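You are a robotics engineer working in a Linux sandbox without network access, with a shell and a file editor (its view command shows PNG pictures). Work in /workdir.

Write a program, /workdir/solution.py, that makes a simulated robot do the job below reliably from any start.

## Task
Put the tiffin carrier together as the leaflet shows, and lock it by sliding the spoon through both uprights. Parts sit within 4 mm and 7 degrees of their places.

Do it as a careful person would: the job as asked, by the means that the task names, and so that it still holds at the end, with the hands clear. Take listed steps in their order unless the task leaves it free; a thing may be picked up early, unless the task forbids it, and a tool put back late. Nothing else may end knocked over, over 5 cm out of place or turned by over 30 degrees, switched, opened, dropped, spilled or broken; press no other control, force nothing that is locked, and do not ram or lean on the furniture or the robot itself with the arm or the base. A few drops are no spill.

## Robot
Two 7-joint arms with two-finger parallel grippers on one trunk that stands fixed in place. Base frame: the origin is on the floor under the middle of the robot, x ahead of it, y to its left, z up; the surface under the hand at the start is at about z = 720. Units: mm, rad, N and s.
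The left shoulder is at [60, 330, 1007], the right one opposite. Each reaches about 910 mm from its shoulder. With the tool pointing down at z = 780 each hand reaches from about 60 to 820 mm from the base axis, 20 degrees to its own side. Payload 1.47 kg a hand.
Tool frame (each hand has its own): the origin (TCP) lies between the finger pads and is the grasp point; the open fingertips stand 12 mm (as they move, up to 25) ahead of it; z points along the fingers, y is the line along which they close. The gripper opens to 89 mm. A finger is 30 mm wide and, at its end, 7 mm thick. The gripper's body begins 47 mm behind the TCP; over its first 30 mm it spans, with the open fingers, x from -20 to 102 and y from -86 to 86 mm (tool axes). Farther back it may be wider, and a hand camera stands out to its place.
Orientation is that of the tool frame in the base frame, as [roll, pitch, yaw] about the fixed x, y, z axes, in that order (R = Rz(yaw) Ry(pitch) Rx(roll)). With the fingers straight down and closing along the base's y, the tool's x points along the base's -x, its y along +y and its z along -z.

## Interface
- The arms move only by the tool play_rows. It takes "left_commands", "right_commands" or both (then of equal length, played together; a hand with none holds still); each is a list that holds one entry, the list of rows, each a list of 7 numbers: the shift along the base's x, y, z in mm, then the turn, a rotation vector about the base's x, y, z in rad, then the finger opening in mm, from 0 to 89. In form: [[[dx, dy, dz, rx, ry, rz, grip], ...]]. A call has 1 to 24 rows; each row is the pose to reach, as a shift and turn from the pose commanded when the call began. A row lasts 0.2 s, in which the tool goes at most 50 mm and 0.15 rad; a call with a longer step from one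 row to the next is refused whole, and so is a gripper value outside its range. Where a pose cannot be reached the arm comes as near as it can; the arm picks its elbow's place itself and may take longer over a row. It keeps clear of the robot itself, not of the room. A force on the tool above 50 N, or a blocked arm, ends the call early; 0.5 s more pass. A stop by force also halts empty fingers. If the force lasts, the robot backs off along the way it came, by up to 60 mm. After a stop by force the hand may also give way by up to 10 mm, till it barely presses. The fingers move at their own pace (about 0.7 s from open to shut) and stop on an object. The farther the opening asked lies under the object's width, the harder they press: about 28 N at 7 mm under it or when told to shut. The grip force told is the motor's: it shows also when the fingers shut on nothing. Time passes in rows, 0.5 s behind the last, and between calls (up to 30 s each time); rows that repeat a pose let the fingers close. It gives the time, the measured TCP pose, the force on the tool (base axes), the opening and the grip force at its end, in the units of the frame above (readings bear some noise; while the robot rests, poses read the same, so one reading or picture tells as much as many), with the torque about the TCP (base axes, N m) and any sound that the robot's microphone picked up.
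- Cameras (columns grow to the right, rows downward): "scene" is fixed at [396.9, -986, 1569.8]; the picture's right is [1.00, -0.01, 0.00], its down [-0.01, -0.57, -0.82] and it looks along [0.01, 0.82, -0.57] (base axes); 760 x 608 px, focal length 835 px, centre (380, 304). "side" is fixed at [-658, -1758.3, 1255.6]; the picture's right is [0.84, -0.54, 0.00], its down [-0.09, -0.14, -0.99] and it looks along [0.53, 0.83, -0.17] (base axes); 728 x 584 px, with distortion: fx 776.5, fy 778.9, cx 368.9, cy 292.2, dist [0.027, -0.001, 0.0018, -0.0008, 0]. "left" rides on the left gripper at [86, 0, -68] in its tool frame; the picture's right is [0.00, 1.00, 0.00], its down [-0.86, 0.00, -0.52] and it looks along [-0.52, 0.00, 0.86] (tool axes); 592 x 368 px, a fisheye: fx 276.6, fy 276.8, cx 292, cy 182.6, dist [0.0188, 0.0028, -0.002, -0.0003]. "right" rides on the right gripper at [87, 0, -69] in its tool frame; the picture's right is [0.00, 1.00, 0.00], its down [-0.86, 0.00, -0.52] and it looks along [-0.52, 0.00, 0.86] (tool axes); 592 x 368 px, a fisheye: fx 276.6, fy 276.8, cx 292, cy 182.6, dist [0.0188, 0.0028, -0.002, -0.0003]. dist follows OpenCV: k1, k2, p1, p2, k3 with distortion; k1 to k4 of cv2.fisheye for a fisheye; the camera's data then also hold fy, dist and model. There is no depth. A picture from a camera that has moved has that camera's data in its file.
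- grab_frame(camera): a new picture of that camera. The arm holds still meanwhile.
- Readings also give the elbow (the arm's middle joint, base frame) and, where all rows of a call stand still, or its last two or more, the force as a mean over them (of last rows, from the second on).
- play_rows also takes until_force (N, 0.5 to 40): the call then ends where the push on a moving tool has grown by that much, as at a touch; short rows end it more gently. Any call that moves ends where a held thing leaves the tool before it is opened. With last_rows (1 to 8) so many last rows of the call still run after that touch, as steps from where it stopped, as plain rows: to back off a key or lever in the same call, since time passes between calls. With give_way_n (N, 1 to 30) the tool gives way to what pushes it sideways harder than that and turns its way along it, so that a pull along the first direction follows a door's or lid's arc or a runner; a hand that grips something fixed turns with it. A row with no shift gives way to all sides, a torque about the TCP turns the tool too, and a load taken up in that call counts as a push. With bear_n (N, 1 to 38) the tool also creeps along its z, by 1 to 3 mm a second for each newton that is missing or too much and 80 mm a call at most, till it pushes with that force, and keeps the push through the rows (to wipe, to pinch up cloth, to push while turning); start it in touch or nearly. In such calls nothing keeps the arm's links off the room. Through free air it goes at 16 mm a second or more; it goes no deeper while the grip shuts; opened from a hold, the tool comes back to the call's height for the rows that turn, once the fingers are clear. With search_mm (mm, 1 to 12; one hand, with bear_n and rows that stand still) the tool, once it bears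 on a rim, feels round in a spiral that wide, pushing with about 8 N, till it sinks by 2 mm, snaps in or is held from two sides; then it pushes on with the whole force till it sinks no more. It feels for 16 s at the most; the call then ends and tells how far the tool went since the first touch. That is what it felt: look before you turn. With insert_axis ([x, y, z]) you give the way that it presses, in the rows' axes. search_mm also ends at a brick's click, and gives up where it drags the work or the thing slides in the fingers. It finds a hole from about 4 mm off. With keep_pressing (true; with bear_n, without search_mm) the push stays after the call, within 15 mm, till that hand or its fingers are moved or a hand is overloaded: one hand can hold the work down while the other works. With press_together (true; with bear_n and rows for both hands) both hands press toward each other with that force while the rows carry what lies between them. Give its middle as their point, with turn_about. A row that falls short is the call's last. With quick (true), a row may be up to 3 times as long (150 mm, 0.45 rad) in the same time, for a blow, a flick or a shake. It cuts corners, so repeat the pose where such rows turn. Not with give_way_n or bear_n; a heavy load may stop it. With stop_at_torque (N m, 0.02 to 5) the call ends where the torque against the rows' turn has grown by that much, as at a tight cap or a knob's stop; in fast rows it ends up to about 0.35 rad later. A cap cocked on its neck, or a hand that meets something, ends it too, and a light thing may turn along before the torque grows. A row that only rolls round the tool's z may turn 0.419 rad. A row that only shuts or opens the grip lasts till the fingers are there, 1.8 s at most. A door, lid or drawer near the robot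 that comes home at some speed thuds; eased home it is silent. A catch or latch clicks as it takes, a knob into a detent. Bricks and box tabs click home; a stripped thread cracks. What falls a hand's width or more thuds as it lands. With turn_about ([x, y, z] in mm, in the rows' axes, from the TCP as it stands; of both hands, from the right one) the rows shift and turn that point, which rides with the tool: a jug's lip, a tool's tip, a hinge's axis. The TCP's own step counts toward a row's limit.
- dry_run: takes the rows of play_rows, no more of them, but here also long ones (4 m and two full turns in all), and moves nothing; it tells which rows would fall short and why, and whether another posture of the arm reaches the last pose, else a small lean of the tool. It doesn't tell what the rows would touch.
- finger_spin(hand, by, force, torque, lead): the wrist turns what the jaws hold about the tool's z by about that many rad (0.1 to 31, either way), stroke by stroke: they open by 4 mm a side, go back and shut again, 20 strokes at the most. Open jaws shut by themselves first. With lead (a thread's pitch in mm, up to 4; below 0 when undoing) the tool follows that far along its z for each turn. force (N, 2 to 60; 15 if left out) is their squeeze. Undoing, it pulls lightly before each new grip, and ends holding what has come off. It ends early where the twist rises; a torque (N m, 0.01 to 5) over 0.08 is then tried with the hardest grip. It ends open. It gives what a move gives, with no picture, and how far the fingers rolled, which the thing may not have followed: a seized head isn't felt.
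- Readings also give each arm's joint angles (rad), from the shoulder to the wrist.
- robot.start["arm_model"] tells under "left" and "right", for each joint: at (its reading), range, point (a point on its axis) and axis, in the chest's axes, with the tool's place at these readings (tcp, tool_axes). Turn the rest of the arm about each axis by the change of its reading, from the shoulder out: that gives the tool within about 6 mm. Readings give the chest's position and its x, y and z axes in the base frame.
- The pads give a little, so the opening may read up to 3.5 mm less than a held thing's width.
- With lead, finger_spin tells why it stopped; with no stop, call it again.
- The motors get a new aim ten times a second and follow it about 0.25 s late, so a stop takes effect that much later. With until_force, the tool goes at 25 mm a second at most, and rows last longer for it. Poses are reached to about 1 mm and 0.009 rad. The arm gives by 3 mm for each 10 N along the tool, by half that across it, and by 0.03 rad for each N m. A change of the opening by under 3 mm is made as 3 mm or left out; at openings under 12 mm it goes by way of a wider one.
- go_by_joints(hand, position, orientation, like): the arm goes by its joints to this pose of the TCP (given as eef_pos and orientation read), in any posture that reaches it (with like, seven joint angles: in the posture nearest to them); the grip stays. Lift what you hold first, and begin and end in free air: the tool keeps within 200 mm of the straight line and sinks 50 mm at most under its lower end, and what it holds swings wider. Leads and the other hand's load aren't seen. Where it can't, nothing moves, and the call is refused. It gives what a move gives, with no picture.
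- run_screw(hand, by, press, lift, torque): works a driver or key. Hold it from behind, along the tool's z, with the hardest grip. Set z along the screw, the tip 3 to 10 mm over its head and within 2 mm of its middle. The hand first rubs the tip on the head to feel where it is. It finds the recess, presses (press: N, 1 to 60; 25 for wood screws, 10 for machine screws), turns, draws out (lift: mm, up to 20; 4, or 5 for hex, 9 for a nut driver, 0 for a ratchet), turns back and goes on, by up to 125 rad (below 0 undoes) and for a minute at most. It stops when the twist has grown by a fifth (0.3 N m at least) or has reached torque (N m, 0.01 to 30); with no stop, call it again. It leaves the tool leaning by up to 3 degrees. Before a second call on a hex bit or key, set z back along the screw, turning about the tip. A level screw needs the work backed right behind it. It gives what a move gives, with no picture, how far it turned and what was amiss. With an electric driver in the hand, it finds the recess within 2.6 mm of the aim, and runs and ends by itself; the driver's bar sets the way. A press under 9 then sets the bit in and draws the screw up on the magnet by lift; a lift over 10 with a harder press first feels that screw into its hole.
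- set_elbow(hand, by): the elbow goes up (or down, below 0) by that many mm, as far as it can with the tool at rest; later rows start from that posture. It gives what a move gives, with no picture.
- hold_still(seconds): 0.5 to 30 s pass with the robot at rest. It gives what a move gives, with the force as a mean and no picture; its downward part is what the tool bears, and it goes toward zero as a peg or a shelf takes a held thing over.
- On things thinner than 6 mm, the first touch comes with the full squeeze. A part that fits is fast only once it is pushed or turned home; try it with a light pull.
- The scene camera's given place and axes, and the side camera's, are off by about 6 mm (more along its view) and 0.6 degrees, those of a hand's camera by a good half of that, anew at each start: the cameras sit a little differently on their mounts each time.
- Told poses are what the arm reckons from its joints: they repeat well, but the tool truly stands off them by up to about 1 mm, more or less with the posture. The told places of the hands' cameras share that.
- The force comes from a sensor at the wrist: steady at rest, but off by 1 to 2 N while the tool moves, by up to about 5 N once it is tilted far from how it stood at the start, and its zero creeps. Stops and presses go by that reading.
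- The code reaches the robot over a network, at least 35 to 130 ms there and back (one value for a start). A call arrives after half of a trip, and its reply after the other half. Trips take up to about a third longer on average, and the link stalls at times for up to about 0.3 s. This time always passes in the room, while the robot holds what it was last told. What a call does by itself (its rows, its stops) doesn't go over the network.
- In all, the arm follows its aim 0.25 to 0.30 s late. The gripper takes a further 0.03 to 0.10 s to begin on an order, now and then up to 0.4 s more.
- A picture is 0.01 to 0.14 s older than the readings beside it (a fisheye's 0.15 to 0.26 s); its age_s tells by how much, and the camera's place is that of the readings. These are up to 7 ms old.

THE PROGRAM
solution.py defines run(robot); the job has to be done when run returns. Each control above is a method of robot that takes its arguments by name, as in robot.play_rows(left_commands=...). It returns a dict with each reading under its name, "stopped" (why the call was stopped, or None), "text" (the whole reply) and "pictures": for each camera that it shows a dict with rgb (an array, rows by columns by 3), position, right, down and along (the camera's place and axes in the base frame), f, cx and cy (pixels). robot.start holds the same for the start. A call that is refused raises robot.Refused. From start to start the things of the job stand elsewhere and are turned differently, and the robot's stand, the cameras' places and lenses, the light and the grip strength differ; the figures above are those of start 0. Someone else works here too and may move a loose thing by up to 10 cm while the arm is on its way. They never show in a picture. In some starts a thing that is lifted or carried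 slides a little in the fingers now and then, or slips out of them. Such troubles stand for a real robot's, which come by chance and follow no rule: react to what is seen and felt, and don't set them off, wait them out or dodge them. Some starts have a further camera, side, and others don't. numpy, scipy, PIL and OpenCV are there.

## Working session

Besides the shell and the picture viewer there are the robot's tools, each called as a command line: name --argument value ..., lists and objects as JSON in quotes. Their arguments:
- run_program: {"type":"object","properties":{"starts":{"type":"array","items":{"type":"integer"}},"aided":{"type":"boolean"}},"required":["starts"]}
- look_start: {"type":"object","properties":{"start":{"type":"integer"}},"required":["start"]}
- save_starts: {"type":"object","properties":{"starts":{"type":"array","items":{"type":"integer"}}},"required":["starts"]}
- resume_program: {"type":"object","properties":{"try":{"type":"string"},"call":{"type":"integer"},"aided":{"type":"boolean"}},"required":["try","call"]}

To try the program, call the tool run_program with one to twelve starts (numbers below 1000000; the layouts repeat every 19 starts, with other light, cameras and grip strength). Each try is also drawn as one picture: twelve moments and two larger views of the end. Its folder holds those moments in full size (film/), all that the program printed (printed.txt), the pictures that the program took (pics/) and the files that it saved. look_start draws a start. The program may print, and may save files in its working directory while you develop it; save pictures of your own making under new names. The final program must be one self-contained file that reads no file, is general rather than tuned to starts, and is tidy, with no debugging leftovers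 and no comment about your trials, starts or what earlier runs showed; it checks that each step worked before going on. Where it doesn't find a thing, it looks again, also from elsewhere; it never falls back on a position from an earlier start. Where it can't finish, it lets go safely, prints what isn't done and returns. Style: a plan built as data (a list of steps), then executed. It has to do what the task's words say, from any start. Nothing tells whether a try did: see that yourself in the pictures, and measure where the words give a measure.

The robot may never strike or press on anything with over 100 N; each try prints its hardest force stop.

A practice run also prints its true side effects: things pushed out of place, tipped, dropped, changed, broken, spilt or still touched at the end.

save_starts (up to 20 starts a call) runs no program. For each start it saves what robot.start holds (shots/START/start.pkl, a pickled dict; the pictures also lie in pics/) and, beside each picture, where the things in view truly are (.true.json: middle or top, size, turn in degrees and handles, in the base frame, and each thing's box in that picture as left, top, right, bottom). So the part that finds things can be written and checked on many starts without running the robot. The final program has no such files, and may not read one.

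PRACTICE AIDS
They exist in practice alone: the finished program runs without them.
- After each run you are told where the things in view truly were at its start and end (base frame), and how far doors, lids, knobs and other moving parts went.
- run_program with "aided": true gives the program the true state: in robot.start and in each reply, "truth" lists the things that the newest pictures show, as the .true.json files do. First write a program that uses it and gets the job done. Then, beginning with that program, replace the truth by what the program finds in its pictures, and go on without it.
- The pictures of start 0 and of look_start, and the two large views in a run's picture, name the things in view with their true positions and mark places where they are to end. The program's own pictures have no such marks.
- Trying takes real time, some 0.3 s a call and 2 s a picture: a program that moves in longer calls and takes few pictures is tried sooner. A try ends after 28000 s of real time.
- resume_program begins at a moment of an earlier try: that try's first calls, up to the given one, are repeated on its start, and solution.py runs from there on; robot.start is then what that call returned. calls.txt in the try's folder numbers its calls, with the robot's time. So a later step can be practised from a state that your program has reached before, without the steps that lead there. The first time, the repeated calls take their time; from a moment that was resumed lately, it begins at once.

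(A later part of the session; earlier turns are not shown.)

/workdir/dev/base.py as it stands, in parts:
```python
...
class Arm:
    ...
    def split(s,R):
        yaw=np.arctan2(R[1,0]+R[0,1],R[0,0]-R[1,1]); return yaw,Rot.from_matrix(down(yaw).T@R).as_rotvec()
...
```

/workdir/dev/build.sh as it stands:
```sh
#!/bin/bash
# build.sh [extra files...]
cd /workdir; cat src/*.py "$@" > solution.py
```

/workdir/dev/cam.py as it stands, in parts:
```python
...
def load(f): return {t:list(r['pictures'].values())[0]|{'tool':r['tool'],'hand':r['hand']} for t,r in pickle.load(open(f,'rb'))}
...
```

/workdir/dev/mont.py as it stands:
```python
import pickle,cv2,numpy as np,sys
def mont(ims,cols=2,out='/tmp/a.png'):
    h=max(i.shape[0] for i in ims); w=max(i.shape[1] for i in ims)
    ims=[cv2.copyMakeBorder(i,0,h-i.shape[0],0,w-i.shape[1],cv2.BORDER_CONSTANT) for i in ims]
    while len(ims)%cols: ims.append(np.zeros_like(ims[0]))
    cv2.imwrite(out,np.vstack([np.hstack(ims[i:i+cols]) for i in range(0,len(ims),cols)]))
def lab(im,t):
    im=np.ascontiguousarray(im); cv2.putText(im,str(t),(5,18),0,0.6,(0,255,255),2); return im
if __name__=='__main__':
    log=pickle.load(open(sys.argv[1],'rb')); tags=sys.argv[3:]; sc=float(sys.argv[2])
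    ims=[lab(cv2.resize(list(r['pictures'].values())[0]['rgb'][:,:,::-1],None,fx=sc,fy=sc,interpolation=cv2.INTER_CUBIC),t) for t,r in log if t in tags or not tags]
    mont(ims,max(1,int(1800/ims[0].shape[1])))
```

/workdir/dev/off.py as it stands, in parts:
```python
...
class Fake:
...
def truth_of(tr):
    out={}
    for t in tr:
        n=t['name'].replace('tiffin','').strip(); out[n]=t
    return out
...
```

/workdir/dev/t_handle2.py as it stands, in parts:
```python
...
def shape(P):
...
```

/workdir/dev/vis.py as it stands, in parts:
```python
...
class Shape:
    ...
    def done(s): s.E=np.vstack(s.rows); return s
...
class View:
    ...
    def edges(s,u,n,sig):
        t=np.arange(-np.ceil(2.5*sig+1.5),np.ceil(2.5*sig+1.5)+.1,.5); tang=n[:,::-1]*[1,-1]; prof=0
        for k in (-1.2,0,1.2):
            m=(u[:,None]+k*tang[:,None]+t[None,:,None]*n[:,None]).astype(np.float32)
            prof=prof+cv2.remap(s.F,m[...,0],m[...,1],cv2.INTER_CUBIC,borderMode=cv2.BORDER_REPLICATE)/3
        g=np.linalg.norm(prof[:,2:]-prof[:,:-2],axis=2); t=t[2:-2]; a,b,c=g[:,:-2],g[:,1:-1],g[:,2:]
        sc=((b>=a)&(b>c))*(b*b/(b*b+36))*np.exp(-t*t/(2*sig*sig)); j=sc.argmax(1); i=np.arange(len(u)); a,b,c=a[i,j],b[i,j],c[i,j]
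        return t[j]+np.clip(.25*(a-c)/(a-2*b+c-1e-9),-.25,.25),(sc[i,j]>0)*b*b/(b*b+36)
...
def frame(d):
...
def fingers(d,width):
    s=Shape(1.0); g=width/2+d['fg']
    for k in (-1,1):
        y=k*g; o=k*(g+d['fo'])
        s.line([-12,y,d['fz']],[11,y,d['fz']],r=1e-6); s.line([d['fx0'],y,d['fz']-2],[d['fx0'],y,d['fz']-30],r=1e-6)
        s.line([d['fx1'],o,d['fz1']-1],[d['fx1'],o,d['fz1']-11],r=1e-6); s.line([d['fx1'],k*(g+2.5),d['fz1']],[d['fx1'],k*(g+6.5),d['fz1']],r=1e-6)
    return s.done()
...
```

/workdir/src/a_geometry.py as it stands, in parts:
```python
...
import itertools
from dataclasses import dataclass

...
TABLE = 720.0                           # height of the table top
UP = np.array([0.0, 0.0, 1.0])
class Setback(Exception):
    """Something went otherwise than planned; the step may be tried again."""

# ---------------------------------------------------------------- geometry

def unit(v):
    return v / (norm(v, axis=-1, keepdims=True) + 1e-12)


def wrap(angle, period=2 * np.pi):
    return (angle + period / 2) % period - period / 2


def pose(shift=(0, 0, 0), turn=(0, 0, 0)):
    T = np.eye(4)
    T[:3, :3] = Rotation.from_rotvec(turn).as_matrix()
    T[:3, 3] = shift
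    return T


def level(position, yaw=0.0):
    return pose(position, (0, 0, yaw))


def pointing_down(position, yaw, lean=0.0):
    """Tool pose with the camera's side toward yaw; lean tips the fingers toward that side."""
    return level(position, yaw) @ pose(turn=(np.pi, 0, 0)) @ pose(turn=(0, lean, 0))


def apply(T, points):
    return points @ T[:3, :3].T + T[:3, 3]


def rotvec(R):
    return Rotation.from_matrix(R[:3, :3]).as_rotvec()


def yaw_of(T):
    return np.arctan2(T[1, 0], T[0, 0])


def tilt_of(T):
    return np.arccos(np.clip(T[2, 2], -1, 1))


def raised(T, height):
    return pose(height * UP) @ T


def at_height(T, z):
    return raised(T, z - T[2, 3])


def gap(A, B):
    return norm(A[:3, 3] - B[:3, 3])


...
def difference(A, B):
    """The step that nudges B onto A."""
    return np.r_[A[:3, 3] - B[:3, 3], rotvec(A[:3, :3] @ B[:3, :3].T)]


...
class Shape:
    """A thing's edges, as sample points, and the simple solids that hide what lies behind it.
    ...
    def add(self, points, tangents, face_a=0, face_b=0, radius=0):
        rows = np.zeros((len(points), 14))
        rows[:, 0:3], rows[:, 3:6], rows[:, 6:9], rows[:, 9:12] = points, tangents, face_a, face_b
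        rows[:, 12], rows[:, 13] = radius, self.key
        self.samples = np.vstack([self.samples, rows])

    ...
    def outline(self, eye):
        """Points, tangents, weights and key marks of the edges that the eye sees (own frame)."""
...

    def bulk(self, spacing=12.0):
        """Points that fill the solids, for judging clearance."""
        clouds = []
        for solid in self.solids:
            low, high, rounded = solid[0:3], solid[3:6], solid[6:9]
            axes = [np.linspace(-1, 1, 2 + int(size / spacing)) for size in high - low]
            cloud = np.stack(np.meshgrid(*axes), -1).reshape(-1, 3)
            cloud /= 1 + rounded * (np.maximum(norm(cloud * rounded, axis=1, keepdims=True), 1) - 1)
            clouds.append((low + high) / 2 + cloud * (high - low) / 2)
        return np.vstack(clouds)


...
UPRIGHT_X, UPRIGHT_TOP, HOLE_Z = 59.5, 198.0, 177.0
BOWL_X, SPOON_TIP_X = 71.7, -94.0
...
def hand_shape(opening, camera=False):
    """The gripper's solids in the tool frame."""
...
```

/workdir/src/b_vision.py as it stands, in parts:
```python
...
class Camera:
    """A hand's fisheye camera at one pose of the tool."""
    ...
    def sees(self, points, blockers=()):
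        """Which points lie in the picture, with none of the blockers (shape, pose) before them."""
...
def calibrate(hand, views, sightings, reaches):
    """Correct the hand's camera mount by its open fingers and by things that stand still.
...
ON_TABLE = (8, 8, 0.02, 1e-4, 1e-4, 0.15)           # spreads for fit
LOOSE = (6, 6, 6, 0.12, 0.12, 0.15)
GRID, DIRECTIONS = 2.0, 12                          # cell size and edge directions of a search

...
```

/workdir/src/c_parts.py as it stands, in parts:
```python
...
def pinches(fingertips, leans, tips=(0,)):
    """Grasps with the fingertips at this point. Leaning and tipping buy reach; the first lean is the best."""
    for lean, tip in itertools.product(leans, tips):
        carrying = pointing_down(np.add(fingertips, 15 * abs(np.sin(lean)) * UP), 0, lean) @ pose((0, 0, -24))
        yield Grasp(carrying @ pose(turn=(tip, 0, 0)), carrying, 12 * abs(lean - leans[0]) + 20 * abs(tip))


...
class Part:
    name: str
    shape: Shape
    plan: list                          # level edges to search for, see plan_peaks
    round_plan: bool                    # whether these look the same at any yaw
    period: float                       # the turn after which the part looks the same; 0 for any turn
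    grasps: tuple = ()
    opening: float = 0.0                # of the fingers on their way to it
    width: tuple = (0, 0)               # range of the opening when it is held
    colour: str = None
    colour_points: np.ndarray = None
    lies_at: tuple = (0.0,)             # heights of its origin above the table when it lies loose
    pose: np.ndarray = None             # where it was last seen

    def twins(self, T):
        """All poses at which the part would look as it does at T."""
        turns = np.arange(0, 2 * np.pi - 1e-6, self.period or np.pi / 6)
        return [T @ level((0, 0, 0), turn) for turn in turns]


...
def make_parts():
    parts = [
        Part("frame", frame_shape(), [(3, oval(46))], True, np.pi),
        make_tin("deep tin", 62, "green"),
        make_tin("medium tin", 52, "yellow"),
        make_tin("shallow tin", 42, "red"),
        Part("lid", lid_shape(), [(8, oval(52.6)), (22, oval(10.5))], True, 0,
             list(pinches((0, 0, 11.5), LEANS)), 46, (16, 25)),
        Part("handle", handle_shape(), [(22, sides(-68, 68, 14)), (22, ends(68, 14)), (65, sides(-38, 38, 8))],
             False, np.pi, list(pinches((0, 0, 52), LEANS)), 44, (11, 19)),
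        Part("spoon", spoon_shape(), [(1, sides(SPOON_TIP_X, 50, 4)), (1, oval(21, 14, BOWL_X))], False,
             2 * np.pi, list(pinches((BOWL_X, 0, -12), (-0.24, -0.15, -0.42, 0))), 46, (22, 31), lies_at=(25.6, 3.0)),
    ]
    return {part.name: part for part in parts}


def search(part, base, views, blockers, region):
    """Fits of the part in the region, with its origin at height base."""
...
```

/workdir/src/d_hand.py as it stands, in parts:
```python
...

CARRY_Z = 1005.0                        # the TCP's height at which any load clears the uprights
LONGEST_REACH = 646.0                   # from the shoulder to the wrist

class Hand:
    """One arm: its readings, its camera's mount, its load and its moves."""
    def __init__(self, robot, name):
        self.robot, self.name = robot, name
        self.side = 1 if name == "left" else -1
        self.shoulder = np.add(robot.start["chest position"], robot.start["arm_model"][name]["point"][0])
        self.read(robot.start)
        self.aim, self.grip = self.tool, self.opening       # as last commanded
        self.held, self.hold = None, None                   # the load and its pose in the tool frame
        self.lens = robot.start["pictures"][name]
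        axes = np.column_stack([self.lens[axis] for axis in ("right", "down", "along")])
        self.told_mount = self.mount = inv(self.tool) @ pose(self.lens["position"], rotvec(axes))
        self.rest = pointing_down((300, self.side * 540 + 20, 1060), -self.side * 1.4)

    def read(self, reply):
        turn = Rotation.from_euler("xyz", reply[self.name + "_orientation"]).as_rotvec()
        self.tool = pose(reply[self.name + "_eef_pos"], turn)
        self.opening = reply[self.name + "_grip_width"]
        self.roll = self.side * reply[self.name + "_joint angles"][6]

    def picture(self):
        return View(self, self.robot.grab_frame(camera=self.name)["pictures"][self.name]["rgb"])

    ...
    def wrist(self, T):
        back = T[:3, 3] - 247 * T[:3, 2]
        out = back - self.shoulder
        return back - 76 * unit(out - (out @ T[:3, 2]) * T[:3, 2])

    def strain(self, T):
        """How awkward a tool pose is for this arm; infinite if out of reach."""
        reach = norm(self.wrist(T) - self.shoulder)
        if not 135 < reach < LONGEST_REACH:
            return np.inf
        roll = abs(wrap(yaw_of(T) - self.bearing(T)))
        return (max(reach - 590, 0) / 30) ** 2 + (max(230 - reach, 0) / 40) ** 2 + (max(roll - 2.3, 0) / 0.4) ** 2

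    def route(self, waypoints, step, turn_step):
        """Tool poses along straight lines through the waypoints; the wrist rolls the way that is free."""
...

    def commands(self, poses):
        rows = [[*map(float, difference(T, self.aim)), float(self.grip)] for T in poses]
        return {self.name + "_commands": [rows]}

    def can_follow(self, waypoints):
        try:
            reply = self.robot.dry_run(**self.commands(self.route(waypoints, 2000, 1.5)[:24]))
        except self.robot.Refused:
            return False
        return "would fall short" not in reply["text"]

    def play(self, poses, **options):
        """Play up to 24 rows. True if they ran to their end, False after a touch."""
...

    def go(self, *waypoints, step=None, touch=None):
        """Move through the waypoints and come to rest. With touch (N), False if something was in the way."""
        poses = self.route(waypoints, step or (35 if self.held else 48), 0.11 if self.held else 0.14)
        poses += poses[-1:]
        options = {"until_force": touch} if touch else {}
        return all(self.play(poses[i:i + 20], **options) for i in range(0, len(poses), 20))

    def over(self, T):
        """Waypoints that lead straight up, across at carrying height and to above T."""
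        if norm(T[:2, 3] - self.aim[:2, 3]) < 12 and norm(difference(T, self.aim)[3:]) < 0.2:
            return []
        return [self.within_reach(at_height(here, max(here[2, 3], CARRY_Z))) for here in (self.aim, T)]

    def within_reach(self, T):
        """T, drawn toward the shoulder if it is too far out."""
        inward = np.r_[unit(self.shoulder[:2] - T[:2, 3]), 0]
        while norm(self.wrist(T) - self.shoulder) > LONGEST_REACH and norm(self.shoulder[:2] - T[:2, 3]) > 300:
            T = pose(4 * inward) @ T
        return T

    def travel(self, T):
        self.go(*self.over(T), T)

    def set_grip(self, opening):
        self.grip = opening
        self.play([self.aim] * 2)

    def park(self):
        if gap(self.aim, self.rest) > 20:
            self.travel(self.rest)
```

```bash
cd /workdir; python3 - <<'EOF'
s=open('src/d_hand.py').read()
a=s.index("    def commands"); b=s.index("    def can_follow")
s=s[:a]+'''    def commands(self, poses):
        rows, turn = [], np.zeros(3)
        for T in poses:
            step = difference(T, self.aim)
            turn = min(step[3:], step[3:] - 2 * np.pi * unit(step[3:]), key=lambda option: norm(option - turn))
            rows.append([float(value) for value in (*step[:3], *turn, self.grip)])
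        return {self.name + "_commands": [rows]}

'''+s[b:]
a=s.index("    def go(")
s=s[:a]+'''    def go(self, *waypoints, step=None, touch=None):
        """Move through the waypoints and come to rest. With touch (N), False if something was in the way."""
        step = step or (5 if touch else 35 if self.held else 48)
        poses = self.route(waypoints, step, min(step / 150, 0.11 if self.held else 0.14))
        poses += poses[-1:]
        options = {"until_force": touch} if touch else {}
        return all(self.play(poses[i:i + 22], **options) for i in range(0, len(poses), 22))

    def feel_to(self, T, step=None, touch=6.0):
        """Move where the way should be free, stopping at the first touch."""
        if not self.go(T, step=step, touch=touch):
            raise Setback(f"something is in the {self.name} hand's way")

    def aloft(self, T):
        """T at a height where the hand and its load clear everything on the table."""
        hanging = -apply(T @ self.hold, self.held.bulk)[:, 2].min() + T[2, 3] if self.held else 0
        return self.within_reach(at_height(T, max(T[2, 3], TABLE + max(280, UPRIGHT_TOP + 28 + hanging))))

    def within_reach(self, T):
        """T, drawn toward the shoulder if it is too far out."""
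        inward = np.r_[unit(self.shoulder[:2] - T[:2, 3]), 0]
        while norm(self.wrist(T) - self.shoulder) > LONGEST_REACH and norm(self.shoulder[:2] - T[:2, 3]) > 300:
            T = pose(4 * inward) @ T
        return T

    def travel(self, T):
        """Go up and across to above T."""
        self.go(self.aloft(self.aim), self.aloft(T))

    def set_grip(self, opening):
        self.grip = opening
        self.play([self.aim] * 2)

    def force(self):
        return np.array(self.robot.hold_still(seconds=0.5)[self.name + "_wrist_force"])

    def park(self):
        if gap(self.aim, self.rest) > 20:
            self.travel(self.rest)
'''
s=s.replace("CARRY_Z = 1005.0                        # the TCP's height at which any load clears the uprights\n","")
open('src/d_hand.py','w').write(s)

s=open('src/a_geometry.py').read()
s=s.replace('''    def bulk(self, spacing=12.0):''','''    def clearance(self, points):
        """How far the nearest of the points is from the solids' boxes (own frame)."""
        outside = np.maximum(self.solids[:, 0:3] - points[:, None], points[:, None] - self.solids[:, 3:6])
        return norm(np.maximum(outside, 0), axis=-1).min(initial=np.inf)

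    def joined(self, other, height):
        """This shape with the other one standing in it at that height."""
        s = Shape()
        s.samples = np.vstack([self.samples, other.samples + height * np.eye(14)[2]])
        s.solids = np.vstack([self.solids, other.solids + height * np.r_[UP, UP, 0, 0, 0]])
        return s

    def bulk(self, spacing=12.0):''')
open('src/a_geometry.py','w').write(s)

s=open('src/c_parts.py').read()
s=s.replace('''    pose: np.ndarray = None             # where it was last seen

''','''    pose: np.ndarray = None             # where it was last seen

    def __post_init__(self):
        self.bulk = self.shape.bulk()

''')
s=s.replace("pinches((BOWL_X, 0, -12)","pinches((BOWL_X + 2, 0, -12)")
open('src/c_parts.py','w').write(s)
EOF
cat > src/e_job.py <<'EOF'


# ---------------------------------------------------------------- the job

@dataclass
class Step:
    """Bring a part home along a straight way. Places are in the frame's axes."""
    part: str
    home: tuple                         # of the part's origin
    way: tuple                          # from there outward
    clear: float                        # how far out the part is clear of the carrier
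    gates: tuple                        # how far out it has to slip onto, between or into the uprights
    seated: bool = True                 # whether it comes to rest against something

    def legs(self):
        """(how far out the leg ends, whether it passes a gate) for each leg of the way in."""
        legs = [leg for gate in self.gates for leg in ((gate + 5, False), (gate - 13, True))]
        return legs + [(7, False)] * (self.seated and legs[-1][0] > 20)


PLAN = [
    Step("deep tin", (0, 0, 3.5), (0, 0, 1), 207, (148,)),
    Step("medium tin", (0, 0, 59.6), (0, 0, 1), 151, (102,)),
    Step("shallow tin", (0, 0, 105.7), (0, 0, 1), 105, (66,)),
    Step("lid", (0, 0, 141.6), (0, 0, 1), 69, (53,)),
    Step("handle", (0, 0, 150.2), (0, 0, 1), 60, (27,)),
    Step("spoon", (17.9, 0, HOLE_Z), (1, 0, 0), 165, (137, 18), seated=False),
]

SURVEY = {"left": [(400, 430, 3.9), (520, 330, 2.1), (480, 130, 5.1)],      # x, y and yaw of the tool
          "right": [(400, -300, 2.4), (520, -200, 4.2), (480, 0, 1.2)]}
WORKSPACE = (200, 950, -480, 720)
ATTEMPTS = 7
CONVINCING = 0.37                       # the least merit of a fit that is believed


class Job:
    def __init__(self, robot):
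        self.hands = [Hand(robot, name) for name in ("left", "right")]
        self.hand = self.hands[0]       # the one at work
        self.loose = make_parts()       # by name; a part leaves when it is home
        self.frame = self.loose.pop("frame")
        self.carrier = replace(self.frame, name="carrier")      # the frame with all that is on it
        self.retreat = None             # the way out, while the load is engaged with the carrier

    def use(self, hand):
        for other in self.hands:
            if other is not hand:
                other.park()
        self.hand = hand

    def others(self, part):
        """The things on the table besides the part and the load."""
        return [thing for thing in (self.carrier, *self.loose.values())
                if thing is not part and thing is not self.hand.held and thing.pose is not None]

    def blockers(self, part):
        things = [(thing.shape, thing.pose) for thing in self.others(part)]
        return lambda view: view.own + things + (view.load if part is not self.hand.held else [])

    # ------------------------------------------------------------ looking

    def tour(self, shift=(0, 0, 0)):
        """Pictures of the whole table, by hand."""
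        views = {}
        for hand in self.hands:
            self.use(hand)
            hand.grip, views[hand] = 89, []
            for place in np.add(SURVEY[hand.name], shift):
                hand.travel(pointing_down((*place[:2], TABLE + 340), place[2]))
                views[hand].append(hand.picture())
        return views

    def survey(self):
        """Calibrate the cameras and find all parts."""
        things, views = [self.carrier, *self.loose.values()], self.tour()
        for hand in self.hands:
            calibrate(hand, views[hand], [], (10, 7, 5, 3, 2, 1.5, 1, 1))
        for thing in things:
            self.spot(thing, sum(views.values(), []), WORKSPACE)
        sightings = [(thing.shape, thing.pose, self.blockers(thing)) for thing in things if thing.pose is not None]
        for hand in self.hands:
            calibrate(hand, views[hand], sightings, (2, 1.5, 1, 1, 1))
        for thing in things:
            if not self.spot(thing, sum(views.values(), [])):
                self.hunt(thing)

    def spot(self, part, views, region=None):
        """Update the part's pose from the views, searching the region if one is given."""
        blockers = self.blockers(part)
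        fits = [] if part.pose is None else [fit(part.shape, part.pose, views, blockers, ON_TABLE)]
        if region:
            fits += [f for height in part.lies_at for f in search(part, TABLE + height, views, blockers, region)]
        best = max((f for f in fits if f.seen > 35), key=lambda f: f.merit, default=None)
        if best is None or best.merit < CONVINCING:
            return False
        before = best.pose if part.pose is None else part.pose
        part.pose = min(part.twins(best.pose), key=lambda T: norm(difference(T, before)[3:]))
        return True

    def hunt(self, part):
        """Search the whole table for the part, each time from other places."""
        for shift in ((-40, 50, 0.3), (40, -50, -0.3)):
            if self.spot(part, sum(self.tour(shift).values(), []), WORKSPACE):
                return
        raise Stuck(f"the {part.name} cannot be found")

    def around(self, part, reach=130):
        x, y = part.pose[:2, 3]
        return x - reach, x + reach, y - reach, y + reach

    def vantages(self, part, near):
        """The tool poses to the two sides of near from which the part shows best; the better one first."""
        hand, blockers, across = self.hand, self.blockers(part), level((0, 0, 0), yaw_of(near))

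        def worth(tool):
            camera = Camera(hand, tool)
            eye = camera.pose[:3, 3]
            own_eye = apply(inv(part.pose), eye)
            points, tangents, weights, _ = part.shape.outline(own_eye)
            weights = weights * camera.sees(apply(part.pose, points), blockers(camera))
            weights *= norm(np.cross(tangents, unit(own_eye - points)), axis=1) / norm(own_eye - points, axis=1)
            return min(weights[points[:, 0] > 0].sum(), weights[points[:, 0] < 0].sum()) / (1 + hand.strain(tool) / 20)

        centre = pose(part.pose[:3, 3], rotvec(near))
        best = [max((hand.aloft(pose(apply(across, np.array([x, side * y, 0]))) @ centre)
                     for x in (-50, 10, 70) for y in (60, 110, 160)), key=worth) for side in (-1, 1)]
        return sorted(best, key=worth, reverse=True)

    def study(self, part, near):
        """Pictures of the part from both sides of near."""
        views = []
        for tool in sorted(self.vantages(part, near), key=lambda T: gap(T, self.hand.aim)):
            self.hand.travel(tool)
            views.append(self.look())
        return views

    def look(self):
        """A picture; it also tells how the load sits in the fingers."""
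        hand = self.hand
        view, part = hand.picture(), hand.held
        if part:
            expected, blockers = view.tool @ hand.hold, self.blockers(part)
            best = fit(part.shape, expected, [view], blockers, SNUG, (2, 1.5, 1, 1))
            for slide, pivot in SLIDES:
                start = view.tool @ pose(slide, (0, pivot, 0)) @ hand.hold
                other = fit(part.shape, start, [view], blockers, LOOSE, (7, 5, 3, 2, 1.5, 1, 1))
                if other.merit > best.merit + 0.03 and other.seen > 35:
                    best = other
                if best.merit > max(hand.hold_merit - 0.1, 0.45):
                    break
            if best.merit < CONVINCING:
                raise Setback(f"the {part.name} cannot be made out in the fingers")
            hand.hold, hand.hold_merit = inv(view.tool) @ best.pose, best.merit
            view.load = [(part.shape, best.pose)]
        return view

    # ------------------------------------------------------------ choosing

    def crowding(self, part, tools):
        """What it costs that the open hand comes near other things at these tool poses."""
        body = hand_shape(part.opening, camera=True)
        points = np.vstack([apply(thing.pose, thing.bulk) for thing in self.others(part)])
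        room = min(body.clearance(apply(inv(T), points[norm(points - T[:3, 3], axis=1) < 240])) for T in tools)
        return np.inf if room < 1 else max(16 - room, 0) ** 2 / 12

    def homes(self, step):
        """The turns about the frame's axis at which the step can be done."""
        return max(self.frame.twins(np.eye(4)), self.loose[step.part].twins(np.eye(4)), key=len)

    def place(self, step, turn, out):
        return self.carrier.pose @ turn @ level(np.add(step.home, np.multiply(step.way, out)))

    def best_way_in(self, step, hand, hold):
        """(cost, turn) of the easiest way to bring the part home with this hold."""
        best = np.inf, None
        for turn in self.homes(step):
            tools = [self.place(step, turn, out) @ inv(hold) for out in np.linspace(0, step.clear, 4)]
            cost = max(map(hand.strain, tools))
            if cost < best[0]:
                cost += self.crowding(self.loose[step.part], tools)
                best = min(best, (cost, turn), key=lambda option: option[0])
        return best

    def choose_grasp(self, step):
        """The best hand, grasp and part's twin. If none can finish the step, the best that lifts the part."""
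        part, options = self.loose[step.part], []
        for hand, grasp in itertools.product(self.hands, part.grasps):
            onward = None
            for twin in part.twins(np.eye(4)):
                tools = [raised(part.pose @ twin @ grasp.closing, height) for height in (0, 35, 70, 140, 210)]
                cost = grasp.cost + max(map(hand.strain, tools[:3])) + (hand is not self.hand)
                if cost < np.inf:
                    if onward is None:
                        onward = min(self.best_way_in(step, hand, inv(grasp.carrying))[0], 100)
                    options.append((cost + onward + self.crowding(part, tools), hand, grasp, twin))
        for cost, hand, grasp, twin in sorted(options, key=lambda option: option[0])[:12]:
            closing = part.pose @ twin @ grasp.closing
            if cost < np.inf:
                self.use(hand)
                if hand.can_follow([hand.aloft(hand.aim), hand.aloft(closing), closing]):
                    return grasp, twin
        raise Stuck(f"the {part.name} cannot be reached")

    # ------------------------------------------------------------ handling

    def pick(self, step):
        part = self.loose[step.part]
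        grasp, twin = self.choose_grasp(step)
        hand, planned = self.hand, part.pose

        def closing():
            return part.pose @ twin @ grasp.closing

        hand.grip = part.opening
        hand.travel(closing())
        hand.feel_to(hand.within_reach(raised(closing(), 65)))
        if not self.spot(part, [self.look()], self.around(part)):
            self.find(part)
            raise Setback(f"the {part.name} was not where it had been")
        if gap(part.pose, planned) > 12 or norm(difference(part.pose, planned)[3:]) > 0.2:
            raise Setback(f"the {part.name} has been moved")
        hand.feel_to(raised(closing(), 50))
        hand.feel_to(closing(), touch=4)
        if not self.spot(part, [self.look()]) or gap(closing(), hand.tool) > 5:
            raise Setback(f"the {part.name} is not between the fingers")
        hand.go(closing())
        hand.set_grip(0)
        if not part.width[0] < hand.opening < part.width[1]:
            raise Setback(f"the fingers have not closed on the {part.name}")
        hand.held, hand.hold, hand.hold_merit = part, inv(hand.tool) @ part.pose @ twin, 1.0
        hand.hold = inv(grasp.carrying) @ grasp.closing @ hand.hold
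        hand.go(raised(hand.aim, 25), step=10)
        self.look()

    def find(self, part):
        """Look for a part around where it was last, then everywhere."""
        if not self.spot(part, self.study(part, self.hand.aim), self.around(part, 250)):
            self.hunt(part)

    def insert(self, step):
        hand, part, carrier = self.hand, self.hand.held, self.carrier
        views = []
        for _ in range(3):
            cost, turn = self.best_way_in(step, hand, hand.hold)
            if cost == np.inf:
                self.set_aside(step)
                raise Setback(f"the {part.name} has to be taken anew")
            if views and gap(carrier.pose, expected) < 10:
                break
            expected, views = carrier.pose, self.study(carrier, self.place(step, turn, step.clear) @ inv(hand.hold))
            if not (self.spot(carrier, views[-1:], self.around(carrier)) and self.spot(carrier, views)):
                self.set_aside(step)
                self.find(carrier)
                raise Setback("the carrier was not where it had been")

        def tool(out):
            return self.place(step, turn, out) @ inv(hand.hold)

        self.align(views)
        hand.travel(tool(step.clear))
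        hand.feel_to(tool(step.clear))
        out, engaged = step.clear, False
        self.retreat = self.place(step, turn, step.clear)
        for end, gate in step.legs():
            views.append(self.look())
            self.check_carrier(views[-1])
            if not engaged:
                self.align(views)
            hand.feel_to(tool(out), step=2, touch=4)
            if gate:
                before, engaged = hand.force(), True
                hand.feel_to(tool(end), step=1.5, touch=3)
                if (hand.force() - before) @ (self.place(step, turn, 0)[:3, :3] @ step.way) > 1.0:
                    raise Setback(f"the {part.name} has met an upright")
            else:
                hand.feel_to(tool(end), touch=4)
            out = end
        self.check_carrier(self.look())
        hand.feel_to(tool(out), step=2, touch=4)
        touched = not hand.go(tool(-4 if step.seated else 0), step=1, touch=3)
        short = apply(inv(self.place(step, turn, 0)), (hand.tool @ hand.hold)[:3, 3]) @ step.way
        if touched and short > 2.5:
            raise Setback(f"the {part.name} has stopped {short:.0f} mm short")
        self.let_go()

    def align(self, views):
        """Refine the carrier's pose by the frame's own edges."""
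        carrier, blockers = self.carrier, self.blockers(self.carrier)
        stack = [(carrier.shape, carrier.pose)]
        carrier.pose = fit(self.frame.shape, carrier.pose, views, lambda view: blockers(view) + stack,
                           ON_TABLE, (1.5, 1, 1, 1)).pose

    def check_carrier(self, view):
        carrier = self.carrier
        seen = fit(carrier.shape, carrier.pose, [view], self.blockers(carrier), (3, 3, 0.02, 1e-4, 1e-4, 0.01))
        if seen.seen > 35 and (seen.score < 0.3 or gap(seen.pose, carrier.pose) > 4):
            raise Setback("the carrier has moved")

    def let_go(self):
        hand, part = self.hand, self.hand.held
        part.pose, hand.held, self.retreat = hand.tool @ hand.hold, None, None
        hand.set_grip(part.opening)
        hand.feel_to(raised(hand.aim, 35))
        hand.go(hand.aloft(hand.aim), step=25)

    def set_aside(self, step):
        raise Stuck("no room")

    def is_home(self, step):
        """Whether pictures show the part at its place on the carrier."""
        part = self.loose[step.part]
        views = self.study(self.carrier, self.hand.aim)
        self.spot(self.carrier, views)
        self.align(views)
        home = min((self.place(step, turn, 0) for turn in self.homes(step)),
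                   key=lambda T: norm(difference(T, part.pose)[3:]))
        seen = fit(part.shape, home, views, self.blockers(part), LOOSE, (2, 1.5, 1, 1, 1))
        error = difference(seen.pose, home)
        return seen.merit > CONVINCING and norm(error[:3]) < 3.5 and norm(error[3:]) < 0.09

    def back_off(self):
        hand = self.hand
        if hand.held and self.retreat is not None:
            hand.go(pose(self.retreat[:3, 3] - (hand.aim @ hand.hold)[:3, 3]) @ hand.aim, touch=10)
        elif not hand.held and hand.grip < 20:
            hand.set_grip(36)
        self.retreat = None
        hand.go(hand.aloft(hand.aim), step=20)

    def carry_out(self, step):
        part = self.loose[step.part]
        for _ in range(ATTEMPTS):
            try:
                if not self.hand.held:
                    self.pick(step)
                self.insert(step)
                if self.is_home(step):
                    return self.add_to_carrier(step)
                print(f"The {part.name} is not at its place.")
            except Setback as setback:
                print(f"Setback: {setback}.")
                self.back_off()
        raise Stuck(f"the {part.name} would not go home")

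    def add_to_carrier(self, step):
        part, carrier, height = self.loose.pop(step.part), self.carrier, step.home[2]
        if step.seated:
            plan = [(z + height, marks) for z, marks in part.plan[:1]] if part.round_plan else carrier.plan
            self.carrier = replace(carrier, shape=carrier.shape.joined(part.shape, height), plan=plan)


def run(robot):
    job, left = Job(robot), list(PLAN)
    try:
        job.survey()
        while left:
            job.carry_out(left[0])
            print(f"The {left.pop(0).part} is in place.")
    except (Stuck, Setback, robot.Refused) as reason:
        print(f"Stopping: {reason}. Not done: {', '.join(step.part for step in left)}.")
    job.use(None)
EOF
python3 - <<'EOF'
s=open('/workdir/src/a_geometry.py').read()
s=s.replace("from dataclasses import dataclass","from dataclasses import dataclass, replace")
s=s.replace('''# ---------------------------------------------------------------- geometry''','''class Stuck(Exception):
    """The job cannot be finished."""


# ---------------------------------------------------------------- geometry''')
open('/workdir/src/a_geometry.py','w').write(s)
s=open('/workdir/src/b_vision.py').read()
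s=s.replace("LOOSE = (6, 6, 6, 0.12, 0.12, 0.15)\n","""SNUG = (0.5, 0.5, 0.5, 0.01, 0.01, 0.01)
LOOSE = (6, 6, 6, 0.12, 0.12, 0.15)
""")
open('/workdir/src/b_vision.py','w').write(s)
s=open('/workdir/src/e_job.py').read()
s=s.replace("CONVINCING = 0.37 ","""SLIDES = [((x, 0, z), pivot) for pivot in (0, -0.15, 0.15, -0.3, 0.3)       # in the fingers, for the tool's axes
          for x, z in ((0, 0), (0, 7), (-7, 0), (7, 0), (0, 14))]
CONVINCING = 0.37 """)
open('/workdir/src/e_job.py','w').write(s)
s=open('/workdir/src/d_hand.py').read()
s=s.replace("        self.lens = robot","        self.hold_merit = 0.0                               # how well that pose fitted the last picture\n        self.lens = robot")
open('/workdir/src/d_hand.py','w').write(s)
EOF
cat > dev/hook.py <<'EOF'


# ======== debug hook (dev builds only)
import pickle as _pk, time as _tm, traceback as _tb
_LOG=[]; _S={'t':0,'job':None,'truth':None,'n':0}
def _f(a,n=1): return '['+' '.join('%.*f'%(n,v) for v in a)+']'
def _say(*a): _LOG.append(('say','%d %.0fs '%(_S['n'],_S['t'])+' '.join(map(str,a))))
_print=print
def print(*a): _print(*a); _say('PRINT',*a)
def _true(name):
    key={'carrier':'frame'}.get(name,name).split()[0]
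    for t in _S['truth'] or []:
        if key in t['name']: return t
def _err(part,T):
    t=_true(part.name)
    if not t: return ''
    c=apply(T,np.array([0,0,{'spoon':-1.6,'lid':13,'handle':36.3,'carrier':99,'deep tin':31,'medium tin':26,'shallow tin':21}[part.name]]))
    return 'err %s yaw %.1f tilt %.1f/%s'%(_f(c-t['centre']),np.degrees(wrap(yaw_of(T)-np.radians(t['yaw']),part.period or 1e-9)),np.degrees(tilt_of(T)),t['tilt'])
class _Robot:
    def __init__(s,r): s.r=r; s.start=r.start; s.Refused=r.Refused
    def __getattr__(s,n):
        def call(**k):
            _S['n']+=1
            try: r=getattr(s.r,n)(**k)
            except s.Refused as e: _say('REFUSED',n,e); raise
            _S['t']=r.get('time',_S['t'])
            if n=='grab_frame': _S['truth']=r.get('truth')
            if n=='dry_run' and 'short' in r['text']: _say('dry',r['text'][:200])
            if n in('play_rows','hold_still'):
                h=_S['job'].hand.name if _S['job'] and _S['job'].hand else 'left'
                extra=[l for l in r['text'].split('\n') if l and not l.startswith(('time','left_','right_','chest','left joints','right joints'))]
                if r['stopped'] or extra or n=='hold_still': _say(n,r['stopped'],extra,_f(r[h+'_eef_pos']),'F',_f(r[h+'_wrist_force'],2),'w',r[h+'_grip_width'])
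            return r
        return call
_picture=Hand.picture
def _pic(s):
    v=_picture(s); j=_S['job']; v.index=sum(e[0]=='view' for e in _LOG)
    _LOG.append(('view',dict(i=v.index,hand=s.name,tool=v.tool,mount=s.mount,opening=s.opening,held=s.held and s.held.name,hold=s.hold,truth=_S['truth'],jpg=cv2.imencode('.png',v.rgb)[1],loose={k:p.pose for k,p in j.loose.items()},carrier=j.carrier.pose)))
    return v
Hand.picture=_pic
_fit=fit
def fit(shape,start,views,*a,**k):
    f=_fit(shape,start,views,*a,**k); _S.setdefault('fits',[]).append(f); return f
def _wrap(name,after):
    old=getattr(Job,name)
    def new(s,*a,**k):
        _S['fits']=[]
        try: r=old(s,*a,**k)
        except Setback:
            _say(name,'raised',['%.2f/%.2f/%d'%(f.score,f.key_score,f.seen) for f in _S['fits'][-3:]]); raise
        after(s,r,*a,**k); return r
    setattr(Job,name,new)
def _best(): return ' '.join('%.2f/%.2f/%d'%(f.score,f.key_score,f.seen) for f in sorted(_S['fits'],key=lambda f:-f.merit)[:2])
_wrap('spot',lambda s,r,p,views,region=None:_say('spot',p.name,[v.index for v in views],r,_best(),*((_f(p.pose[:3,3]),'%.1f'%np.degrees(yaw_of(p.pose)),_err(p,p.pose)) if p.pose is not None else ())))
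_wrap('look',lambda s,v:s.hand.held and _say('hold',v.index,s.hand.held.name,'n',len(_S['fits']),_best(),_f(s.hand.hold[:3,3]),_f(np.degrees(rotvec(pose(turn=(np.pi,0,0))@s.hand.hold))),'w',s.hand.opening,_err(s.hand.held,v.tool@s.hand.hold)))
_wrap('align',lambda s,r,views:_say('align',_best(),_f(s.carrier.pose[:2,3]),'%.1f'%np.degrees(yaw_of(s.carrier.pose)),_err(s.carrier,s.carrier.pose)))
_wrap('check_carrier',lambda s,r,v:_say('check',v.index,_best(),_f(difference(_S['fits'][-1].pose,s.carrier.pose)[:2])))
_wrap('is_home',lambda s,r,st:_say('home',st.part,r,'%.2f/%.2f'%(_S['fits'][-1].score,_S['fits'][-1].key_score),_f((inv(s.carrier.pose)@_S['fits'][-1].pose)[:3,3]),'tilt %.1f'%np.degrees(tilt_of(_S['fits'][-1].pose)),_err(s.loose[st.part],_S['fits'][-1].pose)))
_wrap('choose_grasp',lambda s,r,st:_say('=== grasp',st.part,s.hand.name,_f(r[0].closing[:3,3]),_f(r[0].closing[:3,2],2),'twin %.0f'%np.degrees(yaw_of(r[1]))))
_let=Job.let_go
def _let_go(s): _say('let go',_f((inv(s.carrier.pose)@s.hand.tool@s.hand.hold)[:3,3])); _let(s)
Job.let_go=_let_go
_init=Job.__init__
def _new(s,r): _init(s,r); _S['job']=s
Job.__init__=_new
_run=run
def run(robot):
    try: _run(_Robot(robot))
    except Exception: print(_tb.format_exc())
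    finally:
        open('log.txt','w').write('\n'.join(e[1] for e in _LOG if e[0]=='say')+'\n')
        _pk.dump(({k:v for k,v in robot.start.items()},[e[1] for e in _LOG if e[0]=='view']),open('views.pkl','wb'))
EOF
dev/build.sh dev/hook.py; python3 -c "import solution"
cat > dev/t_plan.py <<'EOF'
import sys,json; sys.path.insert(0,'/workdir/dev')
from off import *
NAMES={'carrier':'frame','deep tin':'deep  tin','medium tin':'medium  tin','shallow tin':'shallow  tin','lid':'lid','handle':'handle','spoon':'spoon'}
Hand.can_follow=lambda s,w:True; Hand.park=lambda s:None
for n in range(19):
    start=pickle.load(open(f'shots/{n}/start.pkl','rb')); tr={}
    for f in glob.glob(f'shots/{n}/pics/*.true.json'):
        j=json.load(open(f)); tr.update(truth_of(j if isinstance(j,list) else j['things']))
    job=Job(Fake(start)); t0=time.process_time()
    try:
        for p in [job.carrier,*job.loose.values()]:
            t=tr[NAMES[p.name]]; p.pose=level((*t['centre'][:2],TABLE+p.lies_at[0]),np.radians(t['yaw']))
    except KeyError as e: print(n,'missing',e); continue
    out=[]
    for st in PLAN:
        try:
            g,tw=job.choose_grasp(st); h=job.hand; c=job.best_way_in(st,h,inv(g.carrying))[0]; p=job.loose[st.part]; T=p.pose@tw@g.closing
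            out.append('%s g%.0f p%.0f+%.0f in%.0f'%(h.name[0],g.cost,h.strain(T),job.crowding(p,[T]),c))
        except Stuck as e: out.append('STUCK')
        job.add_to_carrier(st)
    print(n,' | '.join(out),'%.0fs'%(time.process_time()-t0),flush=True)
EOF
python3 dev/t_plan.py
```

```text
0 l g0 p0+0 in0 | l g0 p0+0 in0 | l g0 p0+0 in1 | l g0 p0+0 in7 | l g0 p0+0 in0 | l g0 p0+0 in2 5s
1 l g0 p0+0 in0 | r g0 p0+0 in0 | l g0 p0+0 in1 | l g0 p0+0 in7 | l g0 p0+0 in0 | l g1 p0+0 in6 5s
2 l g0 p0+0 in0 | r g0 p0+0 in0 | l g0 p0+0 in1 | l g0 p0+0 in7 | l g0 p0+0 in0 | r g0 p0+0 in2 4s
3 l g0 p0+0 in0 | l g0 p0+0 in0 | l g0 p0+0 in1 | l g0 p0+0 in7 | l g0 p0+0 in0 | l g0 p0+0 in2 3s
4 l g0 p0+0 in0 | r g0 p0+0 in0 | l g0 p0+0 in1 | l g0 p0+0 in7 | l g0 p0+0 in0 | l g0 p0+0 in2 5s
5 l g0 p0+0 in0 | l g0 p0+0 in0 | l g0 p0+0 in1 | l g0 p0+0 in7 | l g0 p0+0 in0 | l g0 p0+0 in2 5s
6 l g0 p0+0 in0 | r g0 p0+0 in3 | l g6 p2+0 in1 | l g0 p0+0 in7 | l g0 p0+0 in0 | l g0 p2+0 in2 2s
7 l g0 p0+0 in0 | l g0 p0+0 in0 | l g0 p0+0 in1 | l g0 p0+0 in7 | r g0 p0+0 in0 | l g3 p0+5 in2 3s
8 l g0 p1+0 in0 | l g0 p0+0 in0 | l g0 p0+0 in1 | l g0 p0+0 in7 | l g0 p0+0 in0 | l g0 p0+0 in2 3s
9 r g0 p0+0 in0 | r g0 p0+0 in0 | l g0 p0+0 in2 | r g0 p0+0 in7 | r g2 p0+0 in0 | r g2 p0+0 in0 3s
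10 l g0 p0+0 in0 | l g0 p0+0 in0 | l g0 p0+0 in1 | l g0 p0+0 in7 | l g0 p0+0 in0 | r g2 p1+0 in0 3s
11 l g0 p0+0 in0 | r g0 p0+0 in0 | l g0 p0+0 in1 | l g0 p0+0 in7 | l g0 p0+0 in0 | l g0 p0+0 in2 4s
12 l g0 p0+0 in0 | r g0 p0+0 in0 | l g0 p0+0 in1 | l g0 p0+0 in7 | l g0 p0+0 in0 | l g0 p0+0 in2 4s
13 l g0 p0+0 in0 | l g0 p0+0 in0 | l g0 p0+0 in1 | l g0 p0+0 in7 | l g0 p0+0 in0 | l g3 p0+0 in2 3s
14 l g0 p0+0 in0 | r g0 p0+0 in0 | l g0 p0+0 in1 | l g0 p0+0 in7 | l g0 p0+0 in0 | l g0 p0+0 in2 3s
15 l g0 p0+0 in0 | r g0 p0+0 in0 | l g0 p0+0 in1 | l g0 p0+0 in7 | l g0 p0+0 in0 | l g0 p0+0 in2 3s
16 l g0 p0+0 in0 | r g0 p0+0 in0 | l g0 p0+0 in1 | l g0 p0+0 in7 | l g0 p0+0 in0 | r g0 p0+0 in2 4s
17 l g0 p0+0 in0 | l g0 p0+0 in0 | l g0 p0+0 in1 | l g0 p0+0 in7 | l g0 p0+0 in0 | l g0 p0+0 in2 5s
18 l g0 p0+0 in0 | r g0 p0+0 in0 | l g0 p0+0 in1 | l g0 p0+0 in7 | l g0 p0+0 in0 | l g1 p0+0 in2 4s
```

```bash
cd /workdir; sed -i 's/(-0.24, -0.15, -0.42, 0)/(-0.24, -0.15, -0.42)/' src/c_parts.py; dev/build.sh dev/hook.py
```

```text
(no output)
```

run_program --starts '[0]' --aided true

```text
start 0: the program ran to its end; ended at 803 s after 373 calls; force stops 0; side effects: none; picture: runs/010_start0/film.png
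truly, at the start (base frame, mm): tiffin frame middle [448.0, 164.0, 819.0], turned 71.0 degrees; deep tiffin tin middle [358.0, 401.0, 751.0], turned 11.0 degrees; medium tiffin tin middle [348.0, -194.0, 746.0], turned -172.0 degrees; shallow tiffin tin middle [450.0, 563.0, 741.0], turned -113.0 degrees; tiffin lid middle [405.0, -9.0, 733.0], turned -60.0 degrees; tiffin handle middle [607.0, -4.0, 756.0], turned 141.0 degrees; tiffin spoon middle [580.0, 351.0, 744.0], turned -90.0 degrees; leaflet middle [800.0, -87.0, 853.0], turned -87.0 degrees
truly, at the end (base frame, mm): tiffin frame middle [448.0, 164.0, 819.0], turned 71.0 degrees; deep tiffin tin middle [448.0, 165.0, 755.0], turned 71.0 degrees; medium tiffin tin middle [449.0, 163.0, 806.0], turned -108.0 degrees; shallow tiffin tin middle [448.0, 164.0, 847.0], turned -109.0 degrees; tiffin lid middle [449.0, 165.0, 875.0], turned 161.0 degrees; tiffin handle middle [449.0, 165.0, 907.0], turned -108.0 degrees; tiffin spoon middle [459.0, 194.0, 894.0], turned 72.0 degrees
The deep tin is in place.
Setback: the medium tin is not between the fingers.
Setback: the medium tin has been moved.
The medium tin is in place.
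The shallow tin is in place.
The lid is in place.
The handle is in place.
The spoon is not at its place.
Setback: the spoon was not where it had been.
Setback: the spoon was not where it had been.
Setback: the spoon was not where it had been.
Setback: the spoon was not where it had been.
Setback: the spoon was not where it had been.
Setback: something is in the left hand's way.
Stopping: the spoon would not go home. Not done: spoon.
```

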